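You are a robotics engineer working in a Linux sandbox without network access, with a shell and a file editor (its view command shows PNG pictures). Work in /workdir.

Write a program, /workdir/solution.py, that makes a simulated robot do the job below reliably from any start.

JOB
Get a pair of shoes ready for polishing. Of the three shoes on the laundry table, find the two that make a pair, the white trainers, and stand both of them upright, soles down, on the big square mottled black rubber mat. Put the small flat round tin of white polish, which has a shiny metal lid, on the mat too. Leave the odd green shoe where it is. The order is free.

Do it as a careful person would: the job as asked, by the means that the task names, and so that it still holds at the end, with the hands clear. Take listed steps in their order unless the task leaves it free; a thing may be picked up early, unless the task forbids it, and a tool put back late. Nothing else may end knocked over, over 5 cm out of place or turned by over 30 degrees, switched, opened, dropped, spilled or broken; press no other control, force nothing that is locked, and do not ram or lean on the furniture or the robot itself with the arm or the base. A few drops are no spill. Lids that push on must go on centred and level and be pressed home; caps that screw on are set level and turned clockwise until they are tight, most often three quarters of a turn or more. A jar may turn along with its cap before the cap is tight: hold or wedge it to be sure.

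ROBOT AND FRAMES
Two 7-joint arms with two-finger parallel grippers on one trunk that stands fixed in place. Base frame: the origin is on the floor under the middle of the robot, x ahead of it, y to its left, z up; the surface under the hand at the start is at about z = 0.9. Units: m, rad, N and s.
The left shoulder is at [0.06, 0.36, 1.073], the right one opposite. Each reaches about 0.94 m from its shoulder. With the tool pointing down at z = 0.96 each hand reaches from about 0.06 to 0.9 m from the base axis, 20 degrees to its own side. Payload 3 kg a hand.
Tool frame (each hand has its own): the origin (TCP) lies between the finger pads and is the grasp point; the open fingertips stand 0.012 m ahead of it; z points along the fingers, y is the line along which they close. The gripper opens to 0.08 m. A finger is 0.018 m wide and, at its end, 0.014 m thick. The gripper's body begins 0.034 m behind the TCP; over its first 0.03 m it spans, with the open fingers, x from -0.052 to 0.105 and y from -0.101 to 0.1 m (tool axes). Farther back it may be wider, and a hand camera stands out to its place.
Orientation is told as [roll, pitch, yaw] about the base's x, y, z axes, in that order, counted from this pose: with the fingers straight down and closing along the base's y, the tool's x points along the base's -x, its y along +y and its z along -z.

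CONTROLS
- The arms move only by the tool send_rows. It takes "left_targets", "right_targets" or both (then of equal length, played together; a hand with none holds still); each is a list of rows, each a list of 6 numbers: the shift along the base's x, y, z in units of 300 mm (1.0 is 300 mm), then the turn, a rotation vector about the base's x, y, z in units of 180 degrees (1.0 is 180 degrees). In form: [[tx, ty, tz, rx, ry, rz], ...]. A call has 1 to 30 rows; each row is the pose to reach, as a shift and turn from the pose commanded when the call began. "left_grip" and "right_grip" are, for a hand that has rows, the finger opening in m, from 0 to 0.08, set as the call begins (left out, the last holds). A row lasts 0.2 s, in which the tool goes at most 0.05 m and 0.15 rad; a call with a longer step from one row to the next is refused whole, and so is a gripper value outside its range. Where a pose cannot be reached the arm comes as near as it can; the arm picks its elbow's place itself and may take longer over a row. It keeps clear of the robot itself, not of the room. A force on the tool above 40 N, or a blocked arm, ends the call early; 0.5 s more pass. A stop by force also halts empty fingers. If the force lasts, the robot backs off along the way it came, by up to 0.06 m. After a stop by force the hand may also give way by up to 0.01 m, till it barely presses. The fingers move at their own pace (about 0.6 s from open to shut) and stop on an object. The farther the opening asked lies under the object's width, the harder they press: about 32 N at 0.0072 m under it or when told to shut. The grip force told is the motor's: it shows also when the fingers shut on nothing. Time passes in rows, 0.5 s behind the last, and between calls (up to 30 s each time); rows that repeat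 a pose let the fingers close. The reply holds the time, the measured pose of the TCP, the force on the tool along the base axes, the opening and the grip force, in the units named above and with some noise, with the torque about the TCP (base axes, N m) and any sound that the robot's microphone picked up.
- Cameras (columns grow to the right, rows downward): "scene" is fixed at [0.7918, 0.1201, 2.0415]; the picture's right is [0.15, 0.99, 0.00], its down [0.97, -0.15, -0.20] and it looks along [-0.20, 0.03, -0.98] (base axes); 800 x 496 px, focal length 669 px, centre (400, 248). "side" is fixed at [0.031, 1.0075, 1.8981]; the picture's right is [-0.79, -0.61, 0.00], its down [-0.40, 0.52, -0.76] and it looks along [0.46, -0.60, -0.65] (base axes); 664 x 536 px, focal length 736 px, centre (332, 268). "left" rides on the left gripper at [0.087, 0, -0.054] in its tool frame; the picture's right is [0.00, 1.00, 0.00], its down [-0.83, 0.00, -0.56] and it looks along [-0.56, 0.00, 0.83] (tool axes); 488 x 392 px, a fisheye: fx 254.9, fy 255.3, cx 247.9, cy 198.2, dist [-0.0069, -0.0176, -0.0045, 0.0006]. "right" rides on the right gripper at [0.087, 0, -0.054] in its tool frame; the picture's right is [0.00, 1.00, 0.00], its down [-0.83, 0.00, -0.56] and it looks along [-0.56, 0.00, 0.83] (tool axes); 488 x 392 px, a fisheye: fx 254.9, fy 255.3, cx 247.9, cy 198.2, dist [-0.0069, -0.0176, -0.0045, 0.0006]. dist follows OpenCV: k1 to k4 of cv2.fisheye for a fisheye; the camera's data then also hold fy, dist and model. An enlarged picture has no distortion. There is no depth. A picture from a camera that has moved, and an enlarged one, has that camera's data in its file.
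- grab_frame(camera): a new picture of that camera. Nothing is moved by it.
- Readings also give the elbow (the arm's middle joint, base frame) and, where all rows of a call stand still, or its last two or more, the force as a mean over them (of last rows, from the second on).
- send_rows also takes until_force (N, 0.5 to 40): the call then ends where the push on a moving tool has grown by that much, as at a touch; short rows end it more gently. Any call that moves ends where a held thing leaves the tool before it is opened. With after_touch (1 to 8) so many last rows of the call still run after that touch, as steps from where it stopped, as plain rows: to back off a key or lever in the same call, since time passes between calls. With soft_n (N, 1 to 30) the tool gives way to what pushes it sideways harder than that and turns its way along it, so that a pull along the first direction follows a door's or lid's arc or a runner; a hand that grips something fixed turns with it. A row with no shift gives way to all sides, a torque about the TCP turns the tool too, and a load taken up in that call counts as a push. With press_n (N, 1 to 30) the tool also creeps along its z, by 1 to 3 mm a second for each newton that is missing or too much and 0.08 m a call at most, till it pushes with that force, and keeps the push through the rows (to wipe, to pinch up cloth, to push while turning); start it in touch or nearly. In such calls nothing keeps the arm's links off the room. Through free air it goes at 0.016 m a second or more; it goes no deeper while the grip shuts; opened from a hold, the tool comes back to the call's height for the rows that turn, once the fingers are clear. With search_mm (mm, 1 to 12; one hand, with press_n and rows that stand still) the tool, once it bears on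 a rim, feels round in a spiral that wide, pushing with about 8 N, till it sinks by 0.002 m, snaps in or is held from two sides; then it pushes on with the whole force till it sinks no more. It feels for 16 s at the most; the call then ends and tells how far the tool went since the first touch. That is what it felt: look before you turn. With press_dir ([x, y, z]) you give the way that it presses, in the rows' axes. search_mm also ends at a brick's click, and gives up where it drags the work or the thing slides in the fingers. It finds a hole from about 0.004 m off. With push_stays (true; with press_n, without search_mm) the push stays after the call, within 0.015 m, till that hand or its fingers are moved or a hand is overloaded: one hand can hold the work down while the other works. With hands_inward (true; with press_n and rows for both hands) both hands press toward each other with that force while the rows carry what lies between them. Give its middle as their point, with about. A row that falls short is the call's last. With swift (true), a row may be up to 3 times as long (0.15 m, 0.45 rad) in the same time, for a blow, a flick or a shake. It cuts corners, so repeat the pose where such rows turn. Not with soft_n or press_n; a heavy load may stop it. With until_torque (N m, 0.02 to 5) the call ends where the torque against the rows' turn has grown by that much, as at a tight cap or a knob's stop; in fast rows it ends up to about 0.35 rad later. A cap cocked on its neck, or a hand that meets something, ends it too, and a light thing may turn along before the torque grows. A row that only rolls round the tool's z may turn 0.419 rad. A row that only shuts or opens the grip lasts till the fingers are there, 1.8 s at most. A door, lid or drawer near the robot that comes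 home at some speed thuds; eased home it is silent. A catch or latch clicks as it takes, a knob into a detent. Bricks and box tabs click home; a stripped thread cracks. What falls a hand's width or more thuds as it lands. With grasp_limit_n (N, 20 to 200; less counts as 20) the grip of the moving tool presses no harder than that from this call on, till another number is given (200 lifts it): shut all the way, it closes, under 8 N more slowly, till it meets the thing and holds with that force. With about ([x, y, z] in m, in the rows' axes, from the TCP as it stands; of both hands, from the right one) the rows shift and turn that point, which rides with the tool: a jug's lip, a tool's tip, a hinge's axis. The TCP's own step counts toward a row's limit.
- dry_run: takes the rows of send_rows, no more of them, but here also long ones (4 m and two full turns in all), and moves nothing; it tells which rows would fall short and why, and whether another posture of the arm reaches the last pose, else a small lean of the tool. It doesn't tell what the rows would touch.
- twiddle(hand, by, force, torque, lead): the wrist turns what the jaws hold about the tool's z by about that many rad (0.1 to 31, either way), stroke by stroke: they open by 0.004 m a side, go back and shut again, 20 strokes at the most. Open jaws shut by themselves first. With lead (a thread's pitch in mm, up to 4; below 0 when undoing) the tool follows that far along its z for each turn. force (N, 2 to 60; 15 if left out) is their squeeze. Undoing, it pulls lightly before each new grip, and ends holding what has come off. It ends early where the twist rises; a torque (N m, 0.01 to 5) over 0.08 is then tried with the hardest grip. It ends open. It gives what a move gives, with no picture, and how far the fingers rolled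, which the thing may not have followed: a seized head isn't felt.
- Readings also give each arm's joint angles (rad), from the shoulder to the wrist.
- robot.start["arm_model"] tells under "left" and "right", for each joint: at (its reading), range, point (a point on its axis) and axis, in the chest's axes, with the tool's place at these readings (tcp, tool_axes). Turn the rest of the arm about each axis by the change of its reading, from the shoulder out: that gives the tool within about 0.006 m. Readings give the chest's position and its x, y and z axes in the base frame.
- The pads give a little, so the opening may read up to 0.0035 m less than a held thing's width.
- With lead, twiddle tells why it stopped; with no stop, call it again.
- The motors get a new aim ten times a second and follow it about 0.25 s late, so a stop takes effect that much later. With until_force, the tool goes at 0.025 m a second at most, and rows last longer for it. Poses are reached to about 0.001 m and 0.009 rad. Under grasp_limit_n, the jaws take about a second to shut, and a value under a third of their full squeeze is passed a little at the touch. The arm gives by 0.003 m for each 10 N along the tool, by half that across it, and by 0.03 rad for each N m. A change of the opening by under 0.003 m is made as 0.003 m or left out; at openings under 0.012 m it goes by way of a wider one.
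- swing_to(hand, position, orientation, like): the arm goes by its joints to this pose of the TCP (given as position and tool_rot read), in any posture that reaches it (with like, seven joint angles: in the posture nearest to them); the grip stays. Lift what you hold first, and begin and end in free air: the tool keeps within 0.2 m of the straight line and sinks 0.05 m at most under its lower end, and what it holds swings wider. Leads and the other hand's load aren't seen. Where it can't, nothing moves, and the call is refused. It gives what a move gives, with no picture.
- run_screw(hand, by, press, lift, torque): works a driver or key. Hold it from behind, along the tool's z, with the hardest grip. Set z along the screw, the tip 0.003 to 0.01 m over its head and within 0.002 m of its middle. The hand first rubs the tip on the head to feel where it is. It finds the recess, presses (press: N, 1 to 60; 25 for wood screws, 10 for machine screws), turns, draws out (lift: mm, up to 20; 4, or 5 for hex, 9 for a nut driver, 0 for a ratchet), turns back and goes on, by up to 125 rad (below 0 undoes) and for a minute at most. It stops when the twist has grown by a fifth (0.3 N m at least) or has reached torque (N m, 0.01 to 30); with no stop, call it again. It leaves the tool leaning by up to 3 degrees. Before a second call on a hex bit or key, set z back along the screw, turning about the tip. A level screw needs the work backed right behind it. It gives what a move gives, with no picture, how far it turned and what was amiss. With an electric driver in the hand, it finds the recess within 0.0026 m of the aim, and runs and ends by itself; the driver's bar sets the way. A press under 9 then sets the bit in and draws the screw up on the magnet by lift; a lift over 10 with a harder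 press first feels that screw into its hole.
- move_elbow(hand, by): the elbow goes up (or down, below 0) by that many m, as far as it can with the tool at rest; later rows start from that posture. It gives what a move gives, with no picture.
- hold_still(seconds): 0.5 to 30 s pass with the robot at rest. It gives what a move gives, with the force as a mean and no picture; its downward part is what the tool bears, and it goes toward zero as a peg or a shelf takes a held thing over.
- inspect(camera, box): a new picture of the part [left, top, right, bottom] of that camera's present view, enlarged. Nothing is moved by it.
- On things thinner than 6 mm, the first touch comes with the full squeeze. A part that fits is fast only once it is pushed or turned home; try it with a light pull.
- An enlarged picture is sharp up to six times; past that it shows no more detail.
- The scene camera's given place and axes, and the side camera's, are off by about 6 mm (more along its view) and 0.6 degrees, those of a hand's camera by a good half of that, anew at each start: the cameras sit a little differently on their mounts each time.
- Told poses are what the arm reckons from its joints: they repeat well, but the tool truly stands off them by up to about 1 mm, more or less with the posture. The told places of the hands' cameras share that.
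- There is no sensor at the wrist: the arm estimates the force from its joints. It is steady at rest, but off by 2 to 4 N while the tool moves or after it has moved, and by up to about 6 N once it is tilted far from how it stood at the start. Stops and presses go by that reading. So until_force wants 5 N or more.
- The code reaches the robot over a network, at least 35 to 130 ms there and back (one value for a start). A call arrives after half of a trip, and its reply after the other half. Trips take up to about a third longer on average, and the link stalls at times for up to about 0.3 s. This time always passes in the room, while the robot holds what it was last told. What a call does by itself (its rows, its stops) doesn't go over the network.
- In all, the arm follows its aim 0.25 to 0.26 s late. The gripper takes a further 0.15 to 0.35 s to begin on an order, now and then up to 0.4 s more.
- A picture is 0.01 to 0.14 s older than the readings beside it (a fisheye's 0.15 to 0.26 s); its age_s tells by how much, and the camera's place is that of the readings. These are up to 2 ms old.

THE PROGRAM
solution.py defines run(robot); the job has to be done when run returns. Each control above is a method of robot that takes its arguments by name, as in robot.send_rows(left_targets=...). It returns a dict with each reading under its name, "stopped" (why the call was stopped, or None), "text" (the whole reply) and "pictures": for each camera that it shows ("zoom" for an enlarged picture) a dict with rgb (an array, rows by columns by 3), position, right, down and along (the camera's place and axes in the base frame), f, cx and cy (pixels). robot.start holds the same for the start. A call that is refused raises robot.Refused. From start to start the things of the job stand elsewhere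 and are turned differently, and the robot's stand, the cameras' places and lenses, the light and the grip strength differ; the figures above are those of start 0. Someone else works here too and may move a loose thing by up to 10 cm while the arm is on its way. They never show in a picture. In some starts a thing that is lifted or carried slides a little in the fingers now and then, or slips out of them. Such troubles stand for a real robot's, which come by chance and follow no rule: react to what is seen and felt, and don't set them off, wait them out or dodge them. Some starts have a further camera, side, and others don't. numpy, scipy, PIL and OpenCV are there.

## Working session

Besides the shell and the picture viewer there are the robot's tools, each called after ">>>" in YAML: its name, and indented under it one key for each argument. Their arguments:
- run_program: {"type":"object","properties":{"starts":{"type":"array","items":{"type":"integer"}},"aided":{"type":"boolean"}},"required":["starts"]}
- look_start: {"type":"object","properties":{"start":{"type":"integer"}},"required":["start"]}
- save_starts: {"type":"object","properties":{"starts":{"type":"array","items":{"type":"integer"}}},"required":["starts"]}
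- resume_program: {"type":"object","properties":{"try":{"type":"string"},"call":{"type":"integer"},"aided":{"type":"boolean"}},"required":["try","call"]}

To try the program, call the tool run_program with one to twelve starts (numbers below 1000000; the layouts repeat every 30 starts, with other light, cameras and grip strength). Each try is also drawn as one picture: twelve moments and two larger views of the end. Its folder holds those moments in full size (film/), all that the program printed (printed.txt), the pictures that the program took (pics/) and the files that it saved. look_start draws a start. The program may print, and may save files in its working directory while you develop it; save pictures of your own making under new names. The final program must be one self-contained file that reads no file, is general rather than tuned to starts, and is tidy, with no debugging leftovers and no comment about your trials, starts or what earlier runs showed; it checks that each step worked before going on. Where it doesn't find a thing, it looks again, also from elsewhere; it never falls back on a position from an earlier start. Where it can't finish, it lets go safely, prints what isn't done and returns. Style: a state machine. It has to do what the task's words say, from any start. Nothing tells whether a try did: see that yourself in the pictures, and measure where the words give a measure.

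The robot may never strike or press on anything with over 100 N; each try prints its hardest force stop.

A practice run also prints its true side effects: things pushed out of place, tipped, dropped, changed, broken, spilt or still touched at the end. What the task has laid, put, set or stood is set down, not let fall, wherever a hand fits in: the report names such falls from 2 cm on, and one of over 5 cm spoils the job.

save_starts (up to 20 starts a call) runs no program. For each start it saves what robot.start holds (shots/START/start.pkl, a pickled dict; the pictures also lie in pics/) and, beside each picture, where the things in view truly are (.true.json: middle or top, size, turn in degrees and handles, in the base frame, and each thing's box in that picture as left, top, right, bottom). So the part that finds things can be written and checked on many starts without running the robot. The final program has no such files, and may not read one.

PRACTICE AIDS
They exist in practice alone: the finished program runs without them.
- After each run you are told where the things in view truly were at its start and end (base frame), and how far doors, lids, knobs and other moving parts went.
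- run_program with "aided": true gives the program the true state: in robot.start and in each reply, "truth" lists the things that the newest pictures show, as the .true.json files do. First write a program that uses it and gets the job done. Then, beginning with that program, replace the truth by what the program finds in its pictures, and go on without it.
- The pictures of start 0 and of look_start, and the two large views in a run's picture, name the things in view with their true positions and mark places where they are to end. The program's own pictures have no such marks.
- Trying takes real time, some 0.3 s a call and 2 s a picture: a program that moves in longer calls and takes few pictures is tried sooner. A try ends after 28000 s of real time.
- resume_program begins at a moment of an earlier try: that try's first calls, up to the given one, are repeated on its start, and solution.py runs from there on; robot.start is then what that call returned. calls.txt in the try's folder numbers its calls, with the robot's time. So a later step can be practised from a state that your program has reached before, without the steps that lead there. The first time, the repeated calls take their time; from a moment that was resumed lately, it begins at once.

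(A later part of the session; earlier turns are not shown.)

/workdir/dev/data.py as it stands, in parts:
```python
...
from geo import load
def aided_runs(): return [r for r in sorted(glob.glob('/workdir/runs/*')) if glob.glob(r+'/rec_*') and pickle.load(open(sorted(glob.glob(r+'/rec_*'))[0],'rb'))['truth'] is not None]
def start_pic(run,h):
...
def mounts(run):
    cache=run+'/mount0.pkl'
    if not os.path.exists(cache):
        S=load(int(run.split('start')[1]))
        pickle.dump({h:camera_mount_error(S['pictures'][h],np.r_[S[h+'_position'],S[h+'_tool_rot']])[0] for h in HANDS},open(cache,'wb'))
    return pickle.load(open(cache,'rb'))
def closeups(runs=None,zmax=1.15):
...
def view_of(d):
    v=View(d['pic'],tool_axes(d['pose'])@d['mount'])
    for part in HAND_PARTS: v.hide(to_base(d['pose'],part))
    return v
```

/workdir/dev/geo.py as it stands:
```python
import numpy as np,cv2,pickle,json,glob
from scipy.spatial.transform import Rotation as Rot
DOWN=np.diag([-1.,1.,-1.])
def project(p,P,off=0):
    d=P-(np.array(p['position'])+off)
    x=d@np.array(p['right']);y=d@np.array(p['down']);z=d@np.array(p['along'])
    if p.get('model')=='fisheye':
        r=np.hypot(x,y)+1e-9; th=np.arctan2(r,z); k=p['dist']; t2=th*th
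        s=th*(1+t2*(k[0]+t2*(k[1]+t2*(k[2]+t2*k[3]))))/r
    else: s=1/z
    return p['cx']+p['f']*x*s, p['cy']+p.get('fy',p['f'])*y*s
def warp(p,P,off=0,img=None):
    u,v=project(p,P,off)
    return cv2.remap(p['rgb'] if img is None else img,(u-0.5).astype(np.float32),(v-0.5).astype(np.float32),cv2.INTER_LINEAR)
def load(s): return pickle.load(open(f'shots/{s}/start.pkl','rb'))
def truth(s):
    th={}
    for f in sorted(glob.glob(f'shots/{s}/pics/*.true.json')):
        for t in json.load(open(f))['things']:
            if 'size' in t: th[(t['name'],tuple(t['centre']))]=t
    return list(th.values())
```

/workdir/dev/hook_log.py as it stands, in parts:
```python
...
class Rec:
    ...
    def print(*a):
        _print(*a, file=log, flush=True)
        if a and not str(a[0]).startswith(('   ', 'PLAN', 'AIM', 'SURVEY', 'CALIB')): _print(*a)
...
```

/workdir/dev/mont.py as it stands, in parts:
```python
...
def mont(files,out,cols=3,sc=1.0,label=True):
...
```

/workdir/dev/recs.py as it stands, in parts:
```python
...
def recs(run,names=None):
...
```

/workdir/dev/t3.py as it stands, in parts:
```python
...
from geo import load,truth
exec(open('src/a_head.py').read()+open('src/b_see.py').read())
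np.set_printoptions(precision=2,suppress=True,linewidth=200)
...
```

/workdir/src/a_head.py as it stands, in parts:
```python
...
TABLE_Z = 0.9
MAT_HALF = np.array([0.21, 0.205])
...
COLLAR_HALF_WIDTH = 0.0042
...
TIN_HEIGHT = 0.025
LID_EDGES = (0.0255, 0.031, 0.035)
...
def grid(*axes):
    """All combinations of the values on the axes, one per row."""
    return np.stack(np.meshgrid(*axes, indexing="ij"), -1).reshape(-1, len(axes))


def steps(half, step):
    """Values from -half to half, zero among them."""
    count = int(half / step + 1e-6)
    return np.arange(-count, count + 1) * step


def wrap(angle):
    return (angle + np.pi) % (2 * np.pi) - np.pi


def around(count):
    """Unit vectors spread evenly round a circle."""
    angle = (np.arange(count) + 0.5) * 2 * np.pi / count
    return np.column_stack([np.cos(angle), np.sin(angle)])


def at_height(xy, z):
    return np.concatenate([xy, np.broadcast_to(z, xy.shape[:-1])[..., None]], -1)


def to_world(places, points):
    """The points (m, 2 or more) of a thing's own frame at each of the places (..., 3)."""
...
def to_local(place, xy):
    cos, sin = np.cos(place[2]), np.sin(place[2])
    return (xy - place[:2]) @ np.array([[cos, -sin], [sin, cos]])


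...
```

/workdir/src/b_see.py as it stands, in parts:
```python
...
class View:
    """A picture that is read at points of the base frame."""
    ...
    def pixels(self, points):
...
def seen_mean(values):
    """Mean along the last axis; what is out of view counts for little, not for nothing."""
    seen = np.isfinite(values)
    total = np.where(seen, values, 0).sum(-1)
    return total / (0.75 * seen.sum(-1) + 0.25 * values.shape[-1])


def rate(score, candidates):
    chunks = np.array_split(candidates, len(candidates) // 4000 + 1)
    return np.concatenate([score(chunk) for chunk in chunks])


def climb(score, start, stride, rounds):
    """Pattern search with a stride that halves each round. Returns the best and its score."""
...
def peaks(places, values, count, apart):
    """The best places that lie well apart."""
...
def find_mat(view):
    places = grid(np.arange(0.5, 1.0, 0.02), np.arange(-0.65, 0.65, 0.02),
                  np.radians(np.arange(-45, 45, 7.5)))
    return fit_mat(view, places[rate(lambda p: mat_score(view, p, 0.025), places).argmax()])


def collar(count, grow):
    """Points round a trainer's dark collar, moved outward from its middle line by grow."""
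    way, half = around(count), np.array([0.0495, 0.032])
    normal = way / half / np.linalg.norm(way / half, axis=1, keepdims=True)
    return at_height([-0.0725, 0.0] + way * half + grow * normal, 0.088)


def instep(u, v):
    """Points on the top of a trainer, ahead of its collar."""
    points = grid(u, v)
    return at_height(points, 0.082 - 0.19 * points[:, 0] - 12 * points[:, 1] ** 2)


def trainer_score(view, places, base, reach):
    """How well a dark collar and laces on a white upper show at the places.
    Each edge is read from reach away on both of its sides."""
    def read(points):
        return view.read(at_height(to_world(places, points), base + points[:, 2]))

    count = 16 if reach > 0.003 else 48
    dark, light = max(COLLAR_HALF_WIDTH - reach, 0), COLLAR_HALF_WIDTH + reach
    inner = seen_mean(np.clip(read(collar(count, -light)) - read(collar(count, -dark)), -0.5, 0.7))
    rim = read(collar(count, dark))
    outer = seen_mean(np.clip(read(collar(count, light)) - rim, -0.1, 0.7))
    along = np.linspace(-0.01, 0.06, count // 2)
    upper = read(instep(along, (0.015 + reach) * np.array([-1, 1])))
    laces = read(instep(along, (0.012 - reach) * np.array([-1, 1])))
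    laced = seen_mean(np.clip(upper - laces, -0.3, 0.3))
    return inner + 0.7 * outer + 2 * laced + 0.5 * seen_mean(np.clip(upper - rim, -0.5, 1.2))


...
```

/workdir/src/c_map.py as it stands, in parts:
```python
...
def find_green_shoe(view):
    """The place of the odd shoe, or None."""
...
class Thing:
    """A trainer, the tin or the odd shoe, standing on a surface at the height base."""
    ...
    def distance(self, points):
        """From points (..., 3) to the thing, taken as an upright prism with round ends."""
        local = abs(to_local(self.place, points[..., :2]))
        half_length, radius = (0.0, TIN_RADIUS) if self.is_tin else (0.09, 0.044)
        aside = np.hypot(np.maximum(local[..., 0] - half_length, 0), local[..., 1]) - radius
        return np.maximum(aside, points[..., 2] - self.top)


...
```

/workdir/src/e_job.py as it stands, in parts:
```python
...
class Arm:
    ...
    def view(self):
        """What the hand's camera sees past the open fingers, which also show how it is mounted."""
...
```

View /workdir/dev/m.png

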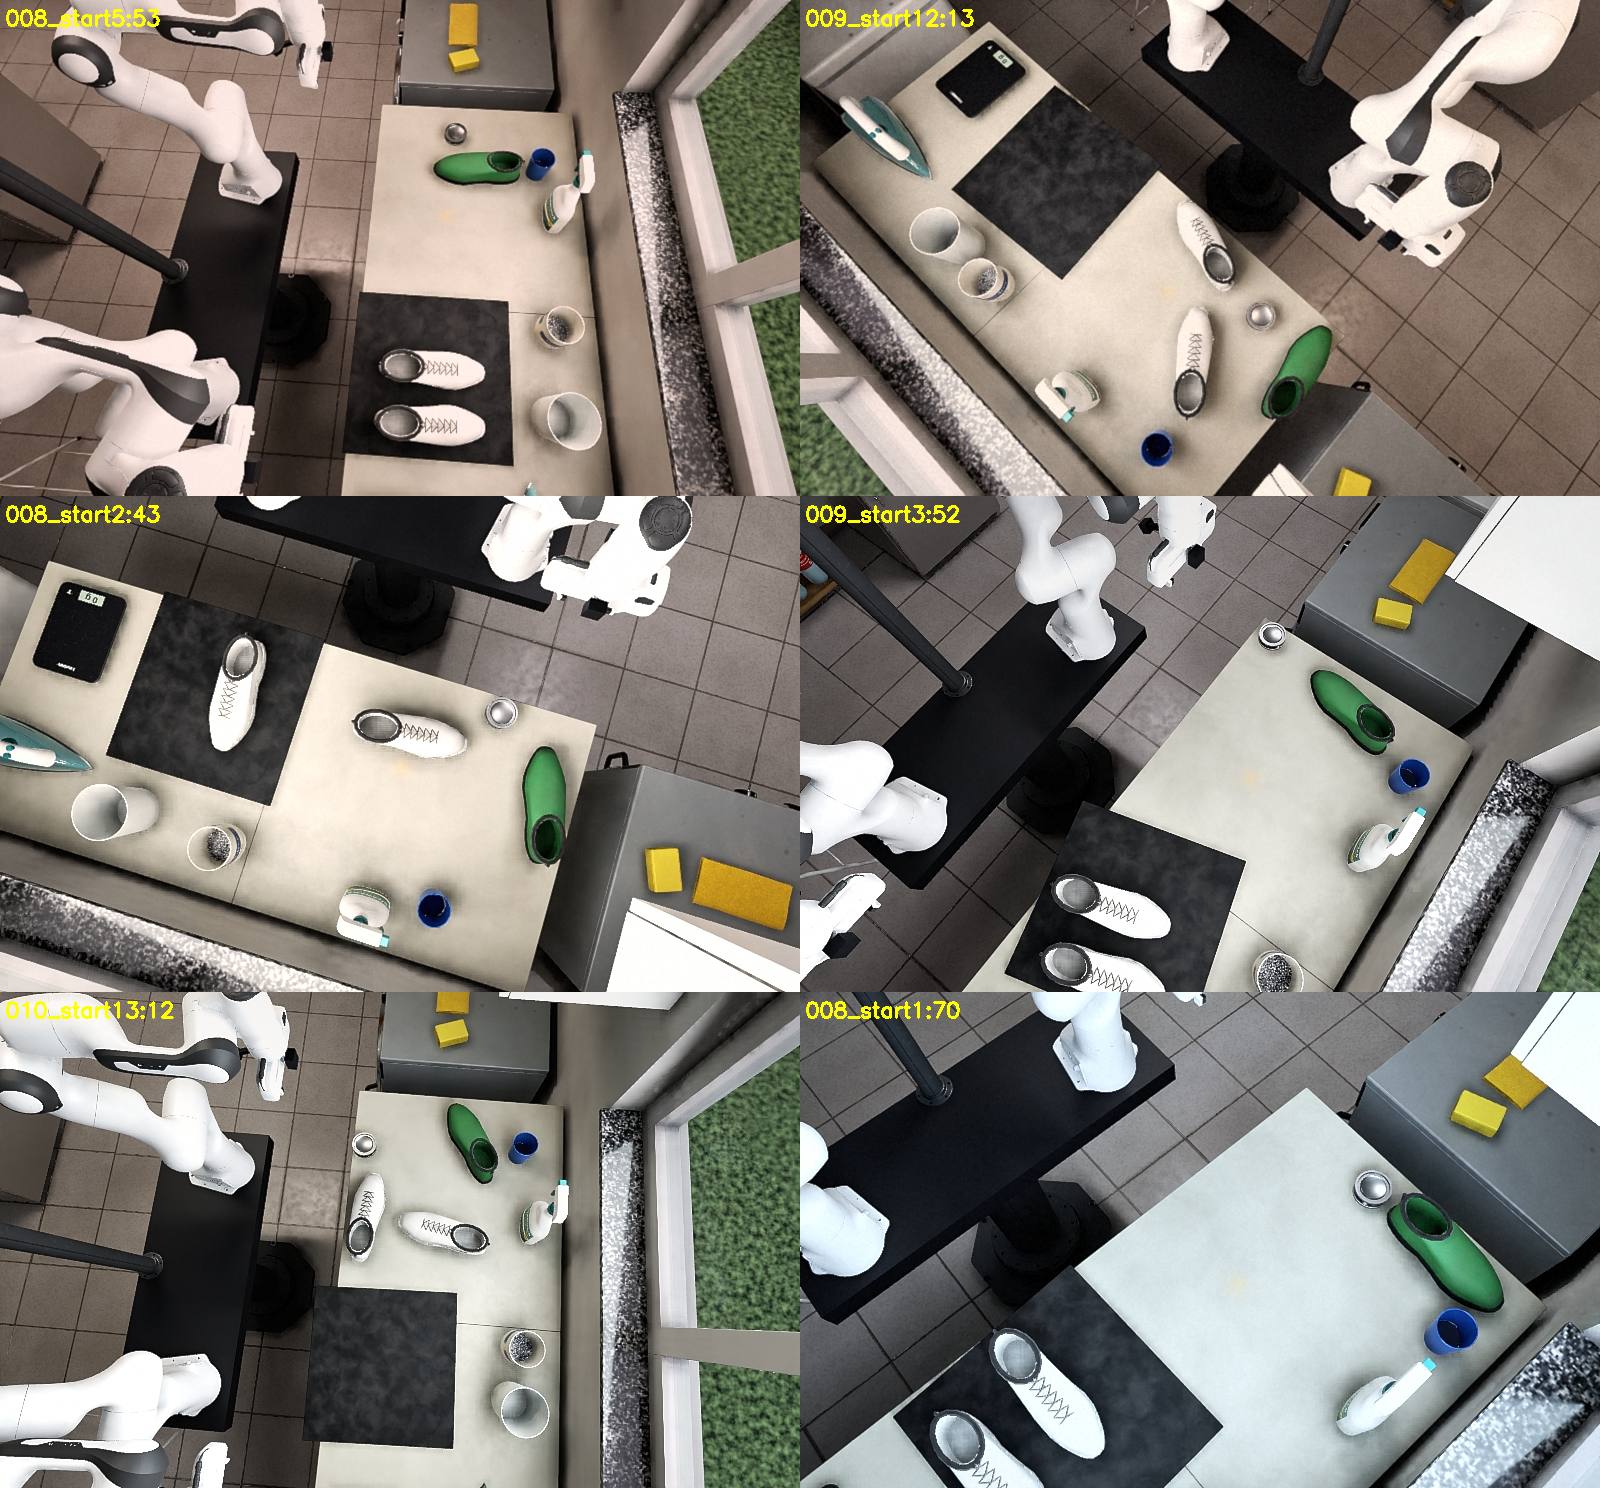

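```bash
cd /workdir && export OMP_NUM_THREADS=1 && cat > dev/t18.py <<'E'
from data import *
def feats(view, places, base, reach):
    def read(points): return view.read(at_height(to_world(places, points), base + points[:, 2]))
    count = 16 if reach > 0.003 else 48
    dark, light = max(COLLAR_HALF_WIDTH - reach, 0), COLLAR_HALF_WIDTH + reach
    inner = seen_mean(np.clip(read(collar(count, -light)) - read(collar(count, -dark)), -0.5, 0.7))
    rim = read(collar(count, dark))
    outer = seen_mean(np.clip(read(collar(count, light)) - rim, -0.1, 0.7))
    along = np.linspace(-0.01, 0.06, count // 2)
    upper = read(instep(along, (0.015 + reach) * np.array([-1, 1])))
    laces = read(instep(along, (0.012 - reach) * np.array([-1, 1])))
    laced = seen_mean(np.clip(upper - laces, -0.3, 0.3))
    toe=read(instep(np.linspace(0.07,0.095,count//2),[-0.008,0.008]))
    return np.stack([inner,outer,laced,seen_mean(np.clip(upper - rim, -0.5, 1.2)),seen_mean(np.minimum(abs(toe-upper),0.5))],-1)
rows=[]
for run in aided_runs()[int(sys.argv[1])::2]:
    S=list(recs(run,['scene']))[2:]; bias=None
    for d in (S[0],S[-1]):
        T=d['T']; mat=[p for n,p,_,_ in T if n=='mat'][0]
        v=View(d['pic']); m,ms=find_mat(v)
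        if bias is None: bias=(mat-m)[:2]
        v=View(d['pic'],[*bias,0])
        P=grid(np.arange(.42,1.1,.008),np.arange(-.65,.8,.008),np.radians(np.arange(0,360,10)))
        f=lambda p:trainer_score(v,p,TABLE_Z+.004,0.005)
        for p,x in [climb(f,p,[.003,.003,.04],3) for p in peaks(P,rate(f,P),8,0.06)]:
            true=any(n=='trainer' and np.hypot(*(p-q)[:2])<0.025 and abs(wrap(p[2]-q[2]))<0.2 for n,q,_,_ in T)
            over=any(n=='trainer' and Thing(n,q).distance(at_height(to_world(p,np.array([[-.07,0],[0,0],[.05,0]])),0.9)).min()<0 for n,q,_,_ in T)
            rows.append([2 if true else 1 if over else 0,x,*feats(v,p[None],TABLE_Z+.004,0.005)[0]])
        o=find_green_shoe(v); q=[p for n,p,_,_ in T if n=='odd']
        print(run[14:],'odd',None if o is None else (((o-q[0])[:2]*1e3).round(),np.degrees(wrap(2*(o[2]-q[0][2]))/2).round()),flush=True) if d is S[0] else None
    d=next(recs(run,['right'])); d['pose']=np.r_[d['last']['right_position'],d['last']['right_tool_rot']]; d['mount']=mounts(run)['right']
    m,ms=find_mat(view_of(d)); mat=[p for n,p,_,_ in S[0]['T'] if n=='mat'][0]
    print('     hand mat',((m-mat)[:2]*1e3).round(1),np.degrees(wrap(4*(m[2]-mat[2]))/4).round(2),round(ms,2))
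np.save(f'/tmp/rows{sys.argv[1]}.npy',rows)
E
(python3 -W ignore dev/t18.py 0 > /tmp/a0.txt & python3 -W ignore dev/t18.py 1 > /tmp/a1.txt; wait); cat /tmp/a0.txt /tmp/a1.txt | paste - - | sed 's/array//g; s/np.float64//g'; python3 - <<'E'
import numpy as np
np.set_printoptions(precision=2,suppress=True,linewidth=200)
R=np.vstack([np.load(f'/tmp/rows{i}.npy') for i in (0,1)])
g=np.cbrt(np.clip(R[:,2],0,9)*np.clip(R[:,4],0,9)*np.clip(R[:,5],0,9))
R=np.c_[R,g,np.minimum.reduce([R[:,2]/0.5,R[:,4]/0.2,R[:,5]/0.8])-2*R[:,6]]
for k in (2,1,0):
    print(k,(R[:,0]==k).sum(),'score inner outer laced white toe geo min'); print(np.percentile(R[R[:,0]==k,1:],[0,5,50,95,100],axis=0))
E
```

```text
007_start0 odd (([ 6., -5.]), (2.0))	     hand mat [-3.  -0.5] 0.39 0.67
008_start1 odd (([ 3., -1.]), (-4.0))	     hand mat [-5.5  3. ] 0.94 0.48
008_start2 odd (([ 4., -4.]), (3.0))	     hand mat [-3.5  0. ] -0.72 0.53
008_start4 odd (([ 2., -4.]), (5.0))	     hand mat [-2.  -2.5] 0.04 0.72
009_start10 odd (([ 6., -3.]), (-2.0))	     hand mat [-3.  1.] -0.04 0.68
009_start12 odd (([ 7., -5.]), (1.0))	     hand mat [-4.  -2.5] -0.26 0.65
009_start6 odd (([ 1., -8.]), (-1.0))	     hand mat [-2.5 -3. ] 0.21 0.67
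009_start8 odd (([  5., -13.]), (0.0))	     hand mat [-12.5   1. ] 0.43 0.62
010_start13 odd (([-9., -5.]), (2.0))	     hand mat [-3. -1.] 0.18 0.77
010_start15 odd (([ 4., -7.]), (3.0))	     hand mat [-3.5 -0.5] 0.04 0.64
010_start18 odd (([8., 3.]), (2.0))	     hand mat [-2.  -1.5] -0.36 0.72
007_start16 odd (([-1., -8.]), (3.0))	     hand mat [-3.5 -2.5] -0.28 0.66
008_start16 odd (([-1., -8.]), (3.0))	     hand mat [-3.  -2.5] -0.18 0.67
008_start3 odd (([-2., -8.]), (2.0))	     hand mat [ 1. -1.] 0.29 0.77
008_start5 odd (([  2., -15.]), (7.0))	     hand mat [-0.5 -2.5] -0.11 0.71
009_start11 odd (([ 7., -2.]), (1.0))	     hand mat [-23.5  -1.5] -0.11 0.55
009_start3 odd (([-2., -8.]), (2.0))	     hand mat [-1.5  2. ] 0.11 0.77
009_start7 odd (([ 0., -8.]), (2.0))	     hand mat [-3.  2.] -0.03 0.8
009_start9 odd (([-2., -9.]), (-6.0))	     hand mat [-3.  -3.5] 0.32 0.66
010_start14 odd (([-3.,  2.]), (3.0))	     hand mat [-4.5  4.5] 0.54 0.52
010_start17 odd (([ -1., -12.]), (-4.0))	     hand mat [-4.5 -2. ] -0.25 0.52
010_start19 odd (([  8., -13.]), (0.0))	     hand mat [-2.5  0.5] -0.14 0.65
2 88 score inner outer laced white toe geo min
[[ 1.5   0.38 -0.03  0.15  0.71  0.    0.43  0.72]
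 [ 1.63  0.46  0.19  0.17  1.06  0.    0.46  0.74]
 [ 1.97  0.57  0.55  0.24  1.17  0.01  0.53  1.04]
 [ 2.22  0.64  0.7   0.28  1.2   0.05  0.58  1.22]
 [ 2.35  0.69  0.7   0.3   1.2   0.06  0.62  1.31]]
1 82 score inner outer laced white toe geo min
[[ 0.98 -0.13  0.02 -0.02  0.08  0.02  0.   -1.02]
 [ 1.04 -0.01  0.1  -0.01  0.39  0.04  0.   -0.87]
 [ 1.39  0.5   0.5   0.05  1.06  0.28  0.23 -0.34]
 [ 1.7   0.63  0.7   0.3   1.17  0.47  0.34  0.07]
 [ 1.82  0.69  0.7   0.3   1.2   0.5   0.38  0.29]]
0 182 score inner outer laced white toe geo min
[[ 0.98 -0.14  0.01 -0.    0.25  0.    0.   -1.21]
 [ 1.01 -0.01  0.08  0.01  0.48  0.04  0.   -0.88]
 [ 1.19  0.2   0.27  0.23  0.88  0.28  0.29 -0.17]
 [ 1.55  0.4   0.49  0.3   1.18  0.49  0.41  0.16]
 [ 1.64  0.44  0.63  0.3   1.2   0.5   0.46  0.55]]
```

```bash
cd /workdir && export OMP_NUM_THREADS=1 && cat > dev/t19.py <<'E'
from data import *
ims=[]
for r in sys.argv[1:]:
    run='/workdir/runs/'+r
    d=next(recs(run,['right'])); d['pose']=np.r_[d['last']['right_position'],d['last']['right_tool_rot']]; d['mount']=mounts(run)['right']
    v=view_of(d); m,ms=find_mat(v); im=d['pic']['rgb'][:,:,::-1].copy(); im[np.isnan(v.light)]//=2
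    t=np.linspace(-1,1,20); E=np.vstack([grid(t,[-1,1]),grid([-1,1],t)])*MAT_HALF
    for a,b in zip(*v.pixels(at_height(to_world(m,E),0.908))): cv2.circle(im,(int(round(a)),int(round(b))),1,(0,0,255),-1)
    cv2.putText(im,r+str(d['pose'][:3]),(5,380),0,0.6,(0,255,255),2); ims.append(im)
mont(ims,'dev/m.png',2,1.5)
E
python3 -W ignore dev/t19.py 009_start8 009_start11 008_start1 008_start2
```

```text
(no output)
```

View /workdir/dev/m.png

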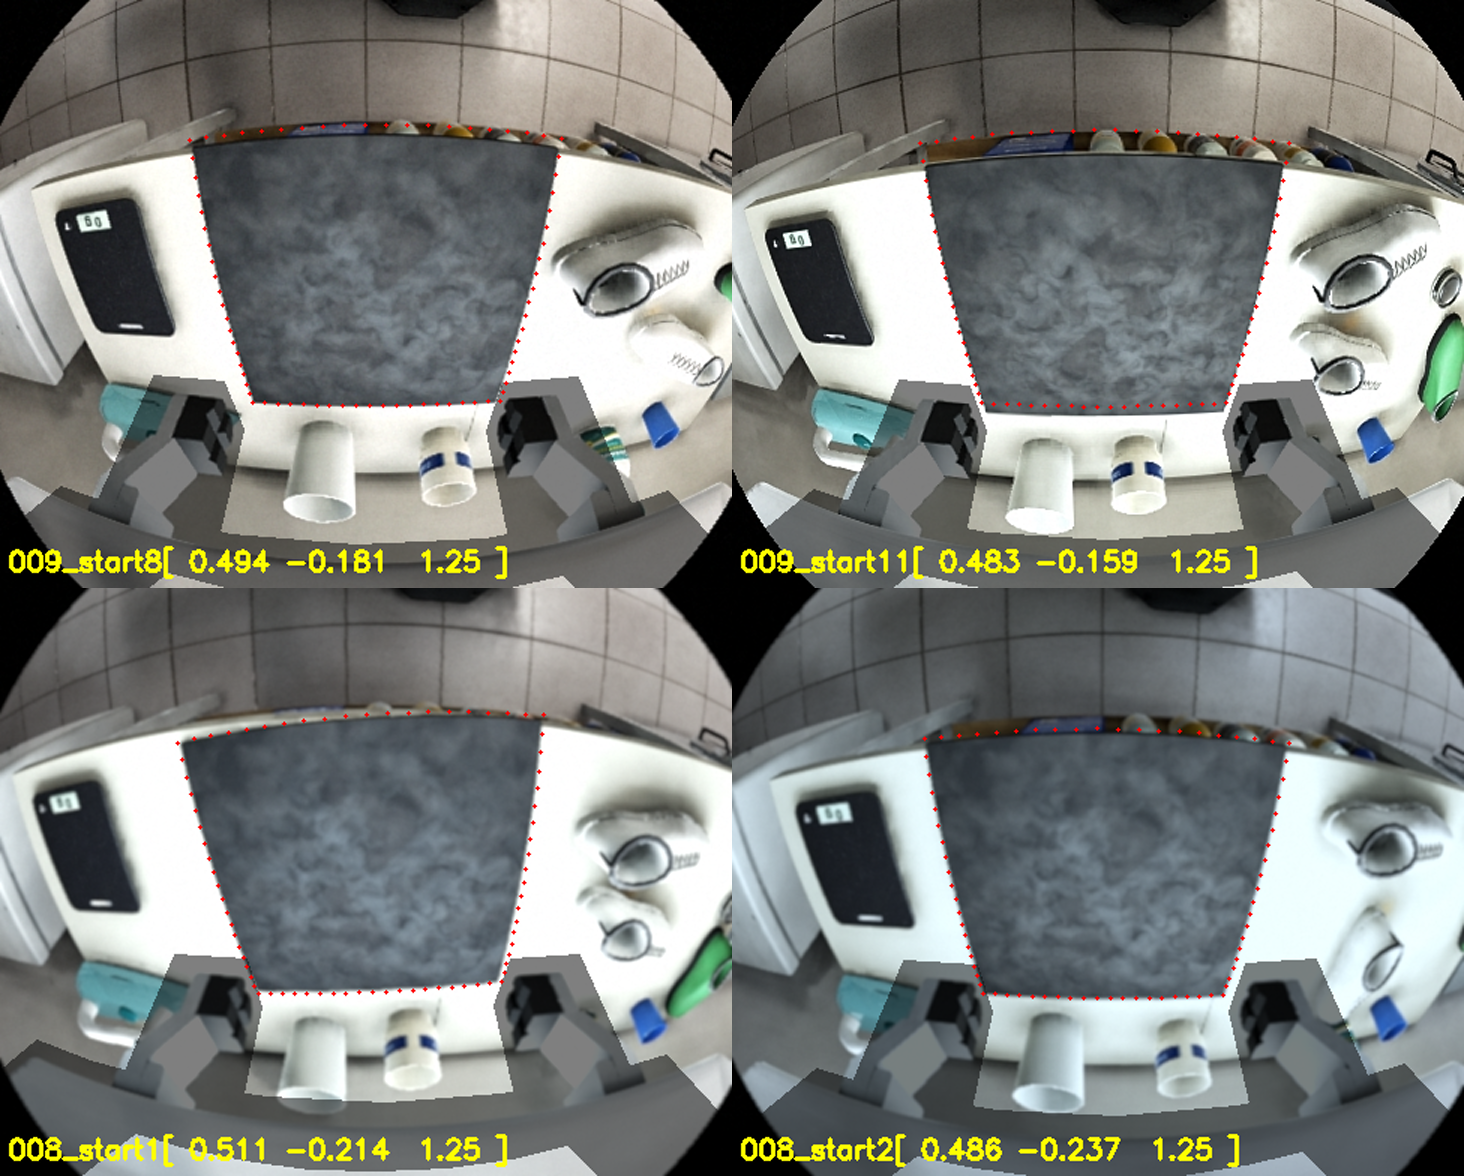

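```bash
cd /workdir && export OMP_NUM_THREADS=1 && python3 - <<'E'
s=open('src/b_see.py').read()
i=s.index('def trainer_score(')
s=s[:i]+'''def trainer_score(view, places, base, sharp):
    """How well a dark collar, laces and a plain white toe show at the places.
    The sharp score reads each edge from nearer by; it is exact, but has a narrow peak."""
    count, reach = (48, 0.002) if sharp else (16, 0.005)

    def read(points):
        return view.read(at_height(to_world(places, points), base + points[:, 2]))

    def contrast(light, dark, least, full):
        return seen_mean(np.clip((light - dark) / full, least, 1))

    lining, inner_rim, outer_rim, outside = (
        read(collar(count, side * max(COLLAR_HALF_WIDTH + way * reach, 0)))
        for side, way in ((-1, 1), (-1, -1), (1, -1), (1, 1)))
    upper, laces, toe = (read(instep(np.linspace(*ends, count // 2), [-aside, aside])) for ends, aside in (
        ((-0.01, 0.06), 0.015 + reach), ((-0.01, 0.06), 0.012 - reach), ((0.072, 0.09), 0.008)))
    marks = np.array([contrast(lining, inner_rim, -0.7, 0.7), contrast(upper, laces, -1, 0.3),
                      contrast(upper, outer_rim, -0.4, 1.2)])
    outline = contrast(outside, outer_rim, -0.15, 0.7)
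    return (marks.sum(axis=0) + outline) / 3 + 0.5 * marks.min(axis=0) - contrast(abs(toe - upper), 0, 0, 0.5)


def tin_score(view, places, base, sharp):
    """How well the round edges of a colourless lid show at the places."""
    way, reach = (around(48), 0.001) if sharp else (around(24), 0.002)

    def read(points, **options):
        return view.read(at_height(to_world(places, points), base + TIN_HEIGHT), **options)

    def change(ring, step):
        return np.sqrt(np.minimum(abs(read(ring + reach * step) - read(ring - reach * step)), 0.4))

    roundness = sum(seen_mean(change(radius * way, way) - change(radius * way, way[:, ::-1] * [-1, 1]))
                    for radius in LID_EDGES)
    tint = seen_mean(np.ptp(read(LID_EDGES[0] * around(8), colour=True), axis=-1))
    return roundness - np.maximum(tint - 0.25, 0)
'''
open('src/b_see.py','w').write(s)
E
cat > dev/t20.py <<'E'
from data import *
D=closeups(); rng=np.random.default_rng(0)
def loc(v,kind,near,base):
    score=tin_score if kind=='tin' else trainer_score
    stride=np.array([.002,.002,0] if kind=='tin' else [.004,.004,.08])
    off=grid(steps(0.04,stride[0]),steps(0.04,stride[1]),steps(0.32,0.08) if stride[2] else [0.])
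    S=rate(lambda p:score(v,p,base,False),near+off)
    b=(S-PRIOR*np.linalg.norm(off[:,:2],axis=1)).argmax()
    p,s=climb(lambda p:score(v,p,base,True),near+off[b],stride/2,4)
    return p,S[b],s
PRIOR=float(sys.argv[1])
for kind in ('trainer','tin'):
    R=[]
    for d in D:
        if d['kind']!=kind or d['tilt']>1 or (d['run'],d['n']) in (('009_start8',18),): continue
        v=view_of(d); near=d['place']+rng.normal(size=3)*[.006,.006,.04]*(1 if d['pose'][2]>1.07 else 0.3)
        p,s0,s=loc(v,kind,near,d['base'])
        F=[]
        for k in range(6):
            a=rng.uniform(0,7); r=rng.uniform(0.05,0.1); q,f0,f=loc(v,kind,d['place']+[r*np.cos(a),r*np.sin(a),rng.normal()*0.1],d['base'])
            if np.hypot(*(q-d['place'])[:2])>0.008: F.append((f0,f,f0+f))
        F=np.max(F,axis=0)
        if kind=='trainer':
            e=to_local(d['place'],to_world(p,np.array([[-0.018,0]]))[0])-[-0.018,0]; e=np.r_[e*1e3,np.degrees(wrap(p[2]-d['place'][2]))]
        else: e=np.r_[to_local(np.r_[d['place'][:2],d['pose'][5]],p[:2])*1e3,0]
        R.append([*e,s0,s,s0+s,*F,d['pose'][2]])
        if abs(e[1])>2.5 or abs(e[0])>5 or abs(e[2])>2 or kind=='trainer' and (s0+s<2.2 or F[2]>2): print(d['run'],d['n'],np.array(R[-1]),d['pose'][3:])
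    R=np.array(R)
    for name,m in (('high',R[:,-1]>1.07),('low',R[:,-1]<=1.07)):
        print(kind,name,m.sum(),'\n mean',R[m].mean(0),'\n std ',R[m].std(0),'\n min ',R[m].min(0),'\n max ',R[m].max(0))
E
python3 -W ignore dev/t20.py 3
```

```text
008_start16 39 [-2.918 -1.801  0.32   1.058  1.015  2.073  0.52   0.376  0.891  1.026] [ 0.218 -0.002 -1.225]
008_start2 85 [-0.656  0.142 -0.829  1.131  1.032  2.163  0.67   0.517  1.187  1.081] [ 0.108  0.005 -2.92 ]
008_start4 18 [-6.211 -1.437  2.8    0.831  0.73   1.561  0.407  0.245  0.624  1.019] [0.004 0.    0.091]
008_start4 27 [0.372 0.2   0.047 0.933 1.009 1.942 0.556 0.319 0.87  1.079] [ 0.    -0.478  0.105]
008_start4 29 [-3.407 -0.621  0.605  0.896  0.84   1.735  0.877  0.773  1.65   1.033] [ 0.002 -0.48   0.105]
009_start10 57 [-0.025  1.635  0.26   1.108  1.028  2.136  0.501  0.357  0.858  1.017] [-0.002  0.003  3.12 ]
009_start11 38 [-5.26  -2.279 -0.304  0.628  0.548  1.177  0.466  0.289  0.756  1.021] [-0.108  0.004  1.147]
009_start12 91 [-1.53  -2.976  0.36   1.246  1.5    2.745  0.452  0.288  0.618  1.08 ] [0.002 0.    3.14 ]
009_start12 93 [-1.59  -2.084 -0.449  1.027  0.961  1.988  0.338  0.236  0.574  1.018] [0.002 0.    3.142]
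009_start6 19 [-0.54   3.667  2.847  1.259  1.113  2.372  0.511  0.381  0.858  1.018] [-0.004  0.     1.394]
010_start13 37 [ 0.734 -0.347  0.591  1.092  1.003  2.095  0.86   0.663  1.522  1.029] [-0.115 -0.243 -0.263]
010_start19 35 [-2.658  2.789 -0.179  0.991  0.877  1.868  0.523  0.331  0.829  1.081] [-0.11  -0.246  0.092]
010_start19 37 [-0.522 -0.073 -0.095  0.994  0.968  1.961  0.603  0.555  1.142  1.029] [-0.11  -0.246  0.084]
trainer high 66 
 mean [-0.215  0.159 -0.108  1.467  1.438  2.905  0.512  0.395  0.89   1.08 ] 
 std  [1.704 0.991 0.455 0.153 0.18  0.318 0.113 0.102 0.208 0.001] 
 min  [-4.664 -2.976 -1.229  0.933  0.877  1.868  0.309  0.197  0.394  1.078] 
 max  [3.368 2.789 0.681 1.709 1.651 3.341 0.785 0.789 1.396 1.082]
trainer low 62 
 mean [-0.503 -0.046 -0.033  1.39   1.338  2.728  0.597  0.492  1.076  1.024] 
 std  [1.666 1.017 0.707 0.218 0.222 0.433 0.142 0.136 0.259 0.005] 
 min  [-6.211 -2.279 -1.299  0.628  0.548  1.177  0.261  0.16   0.421  1.016] 
 max  [2.428 3.667 2.847 1.681 1.73  3.39  0.979 0.818 1.725 1.034]
008_start16 76 [ 2.091 -3.022  0.     0.896  0.822  1.718  0.328  0.257  0.584  1.019] [ 0.    -0.005 -1.567]
009_start12 148 [-1.52   3.185  0.     0.859  0.801  1.66   0.509  0.455  0.92   1.08 ] [ 0.002  0.004 -0.785]
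tin high 28 
 mean [-0.896 -0.079  0.     0.835  0.826  1.661  0.344  0.295  0.633  1.08 ] 
 std  [1.023 1.178 0.    0.06  0.063 0.115 0.128 0.119 0.233 0.   ] 
 min  [-3.252 -2.32   0.     0.708  0.687  1.424  0.071  0.05   0.121  1.079] 
 max  [1.91  3.185 0.    0.958 0.96  1.865 0.574 0.539 1.113 1.081]
tin low 28 
 mean [-0.42  -0.315  0.     0.878  0.822  1.7    0.364  0.335  0.696  1.02 ] 
 std  [1.663 1.184 0.    0.049 0.064 0.098 0.121 0.124 0.241 0.001] 
 min  [-2.67  -3.022  0.     0.738  0.683  1.482  0.097  0.082  0.18   1.019] 
 max  [2.872 1.929 0.    0.957 0.956 1.88  0.557 0.582 1.139 1.022]
```

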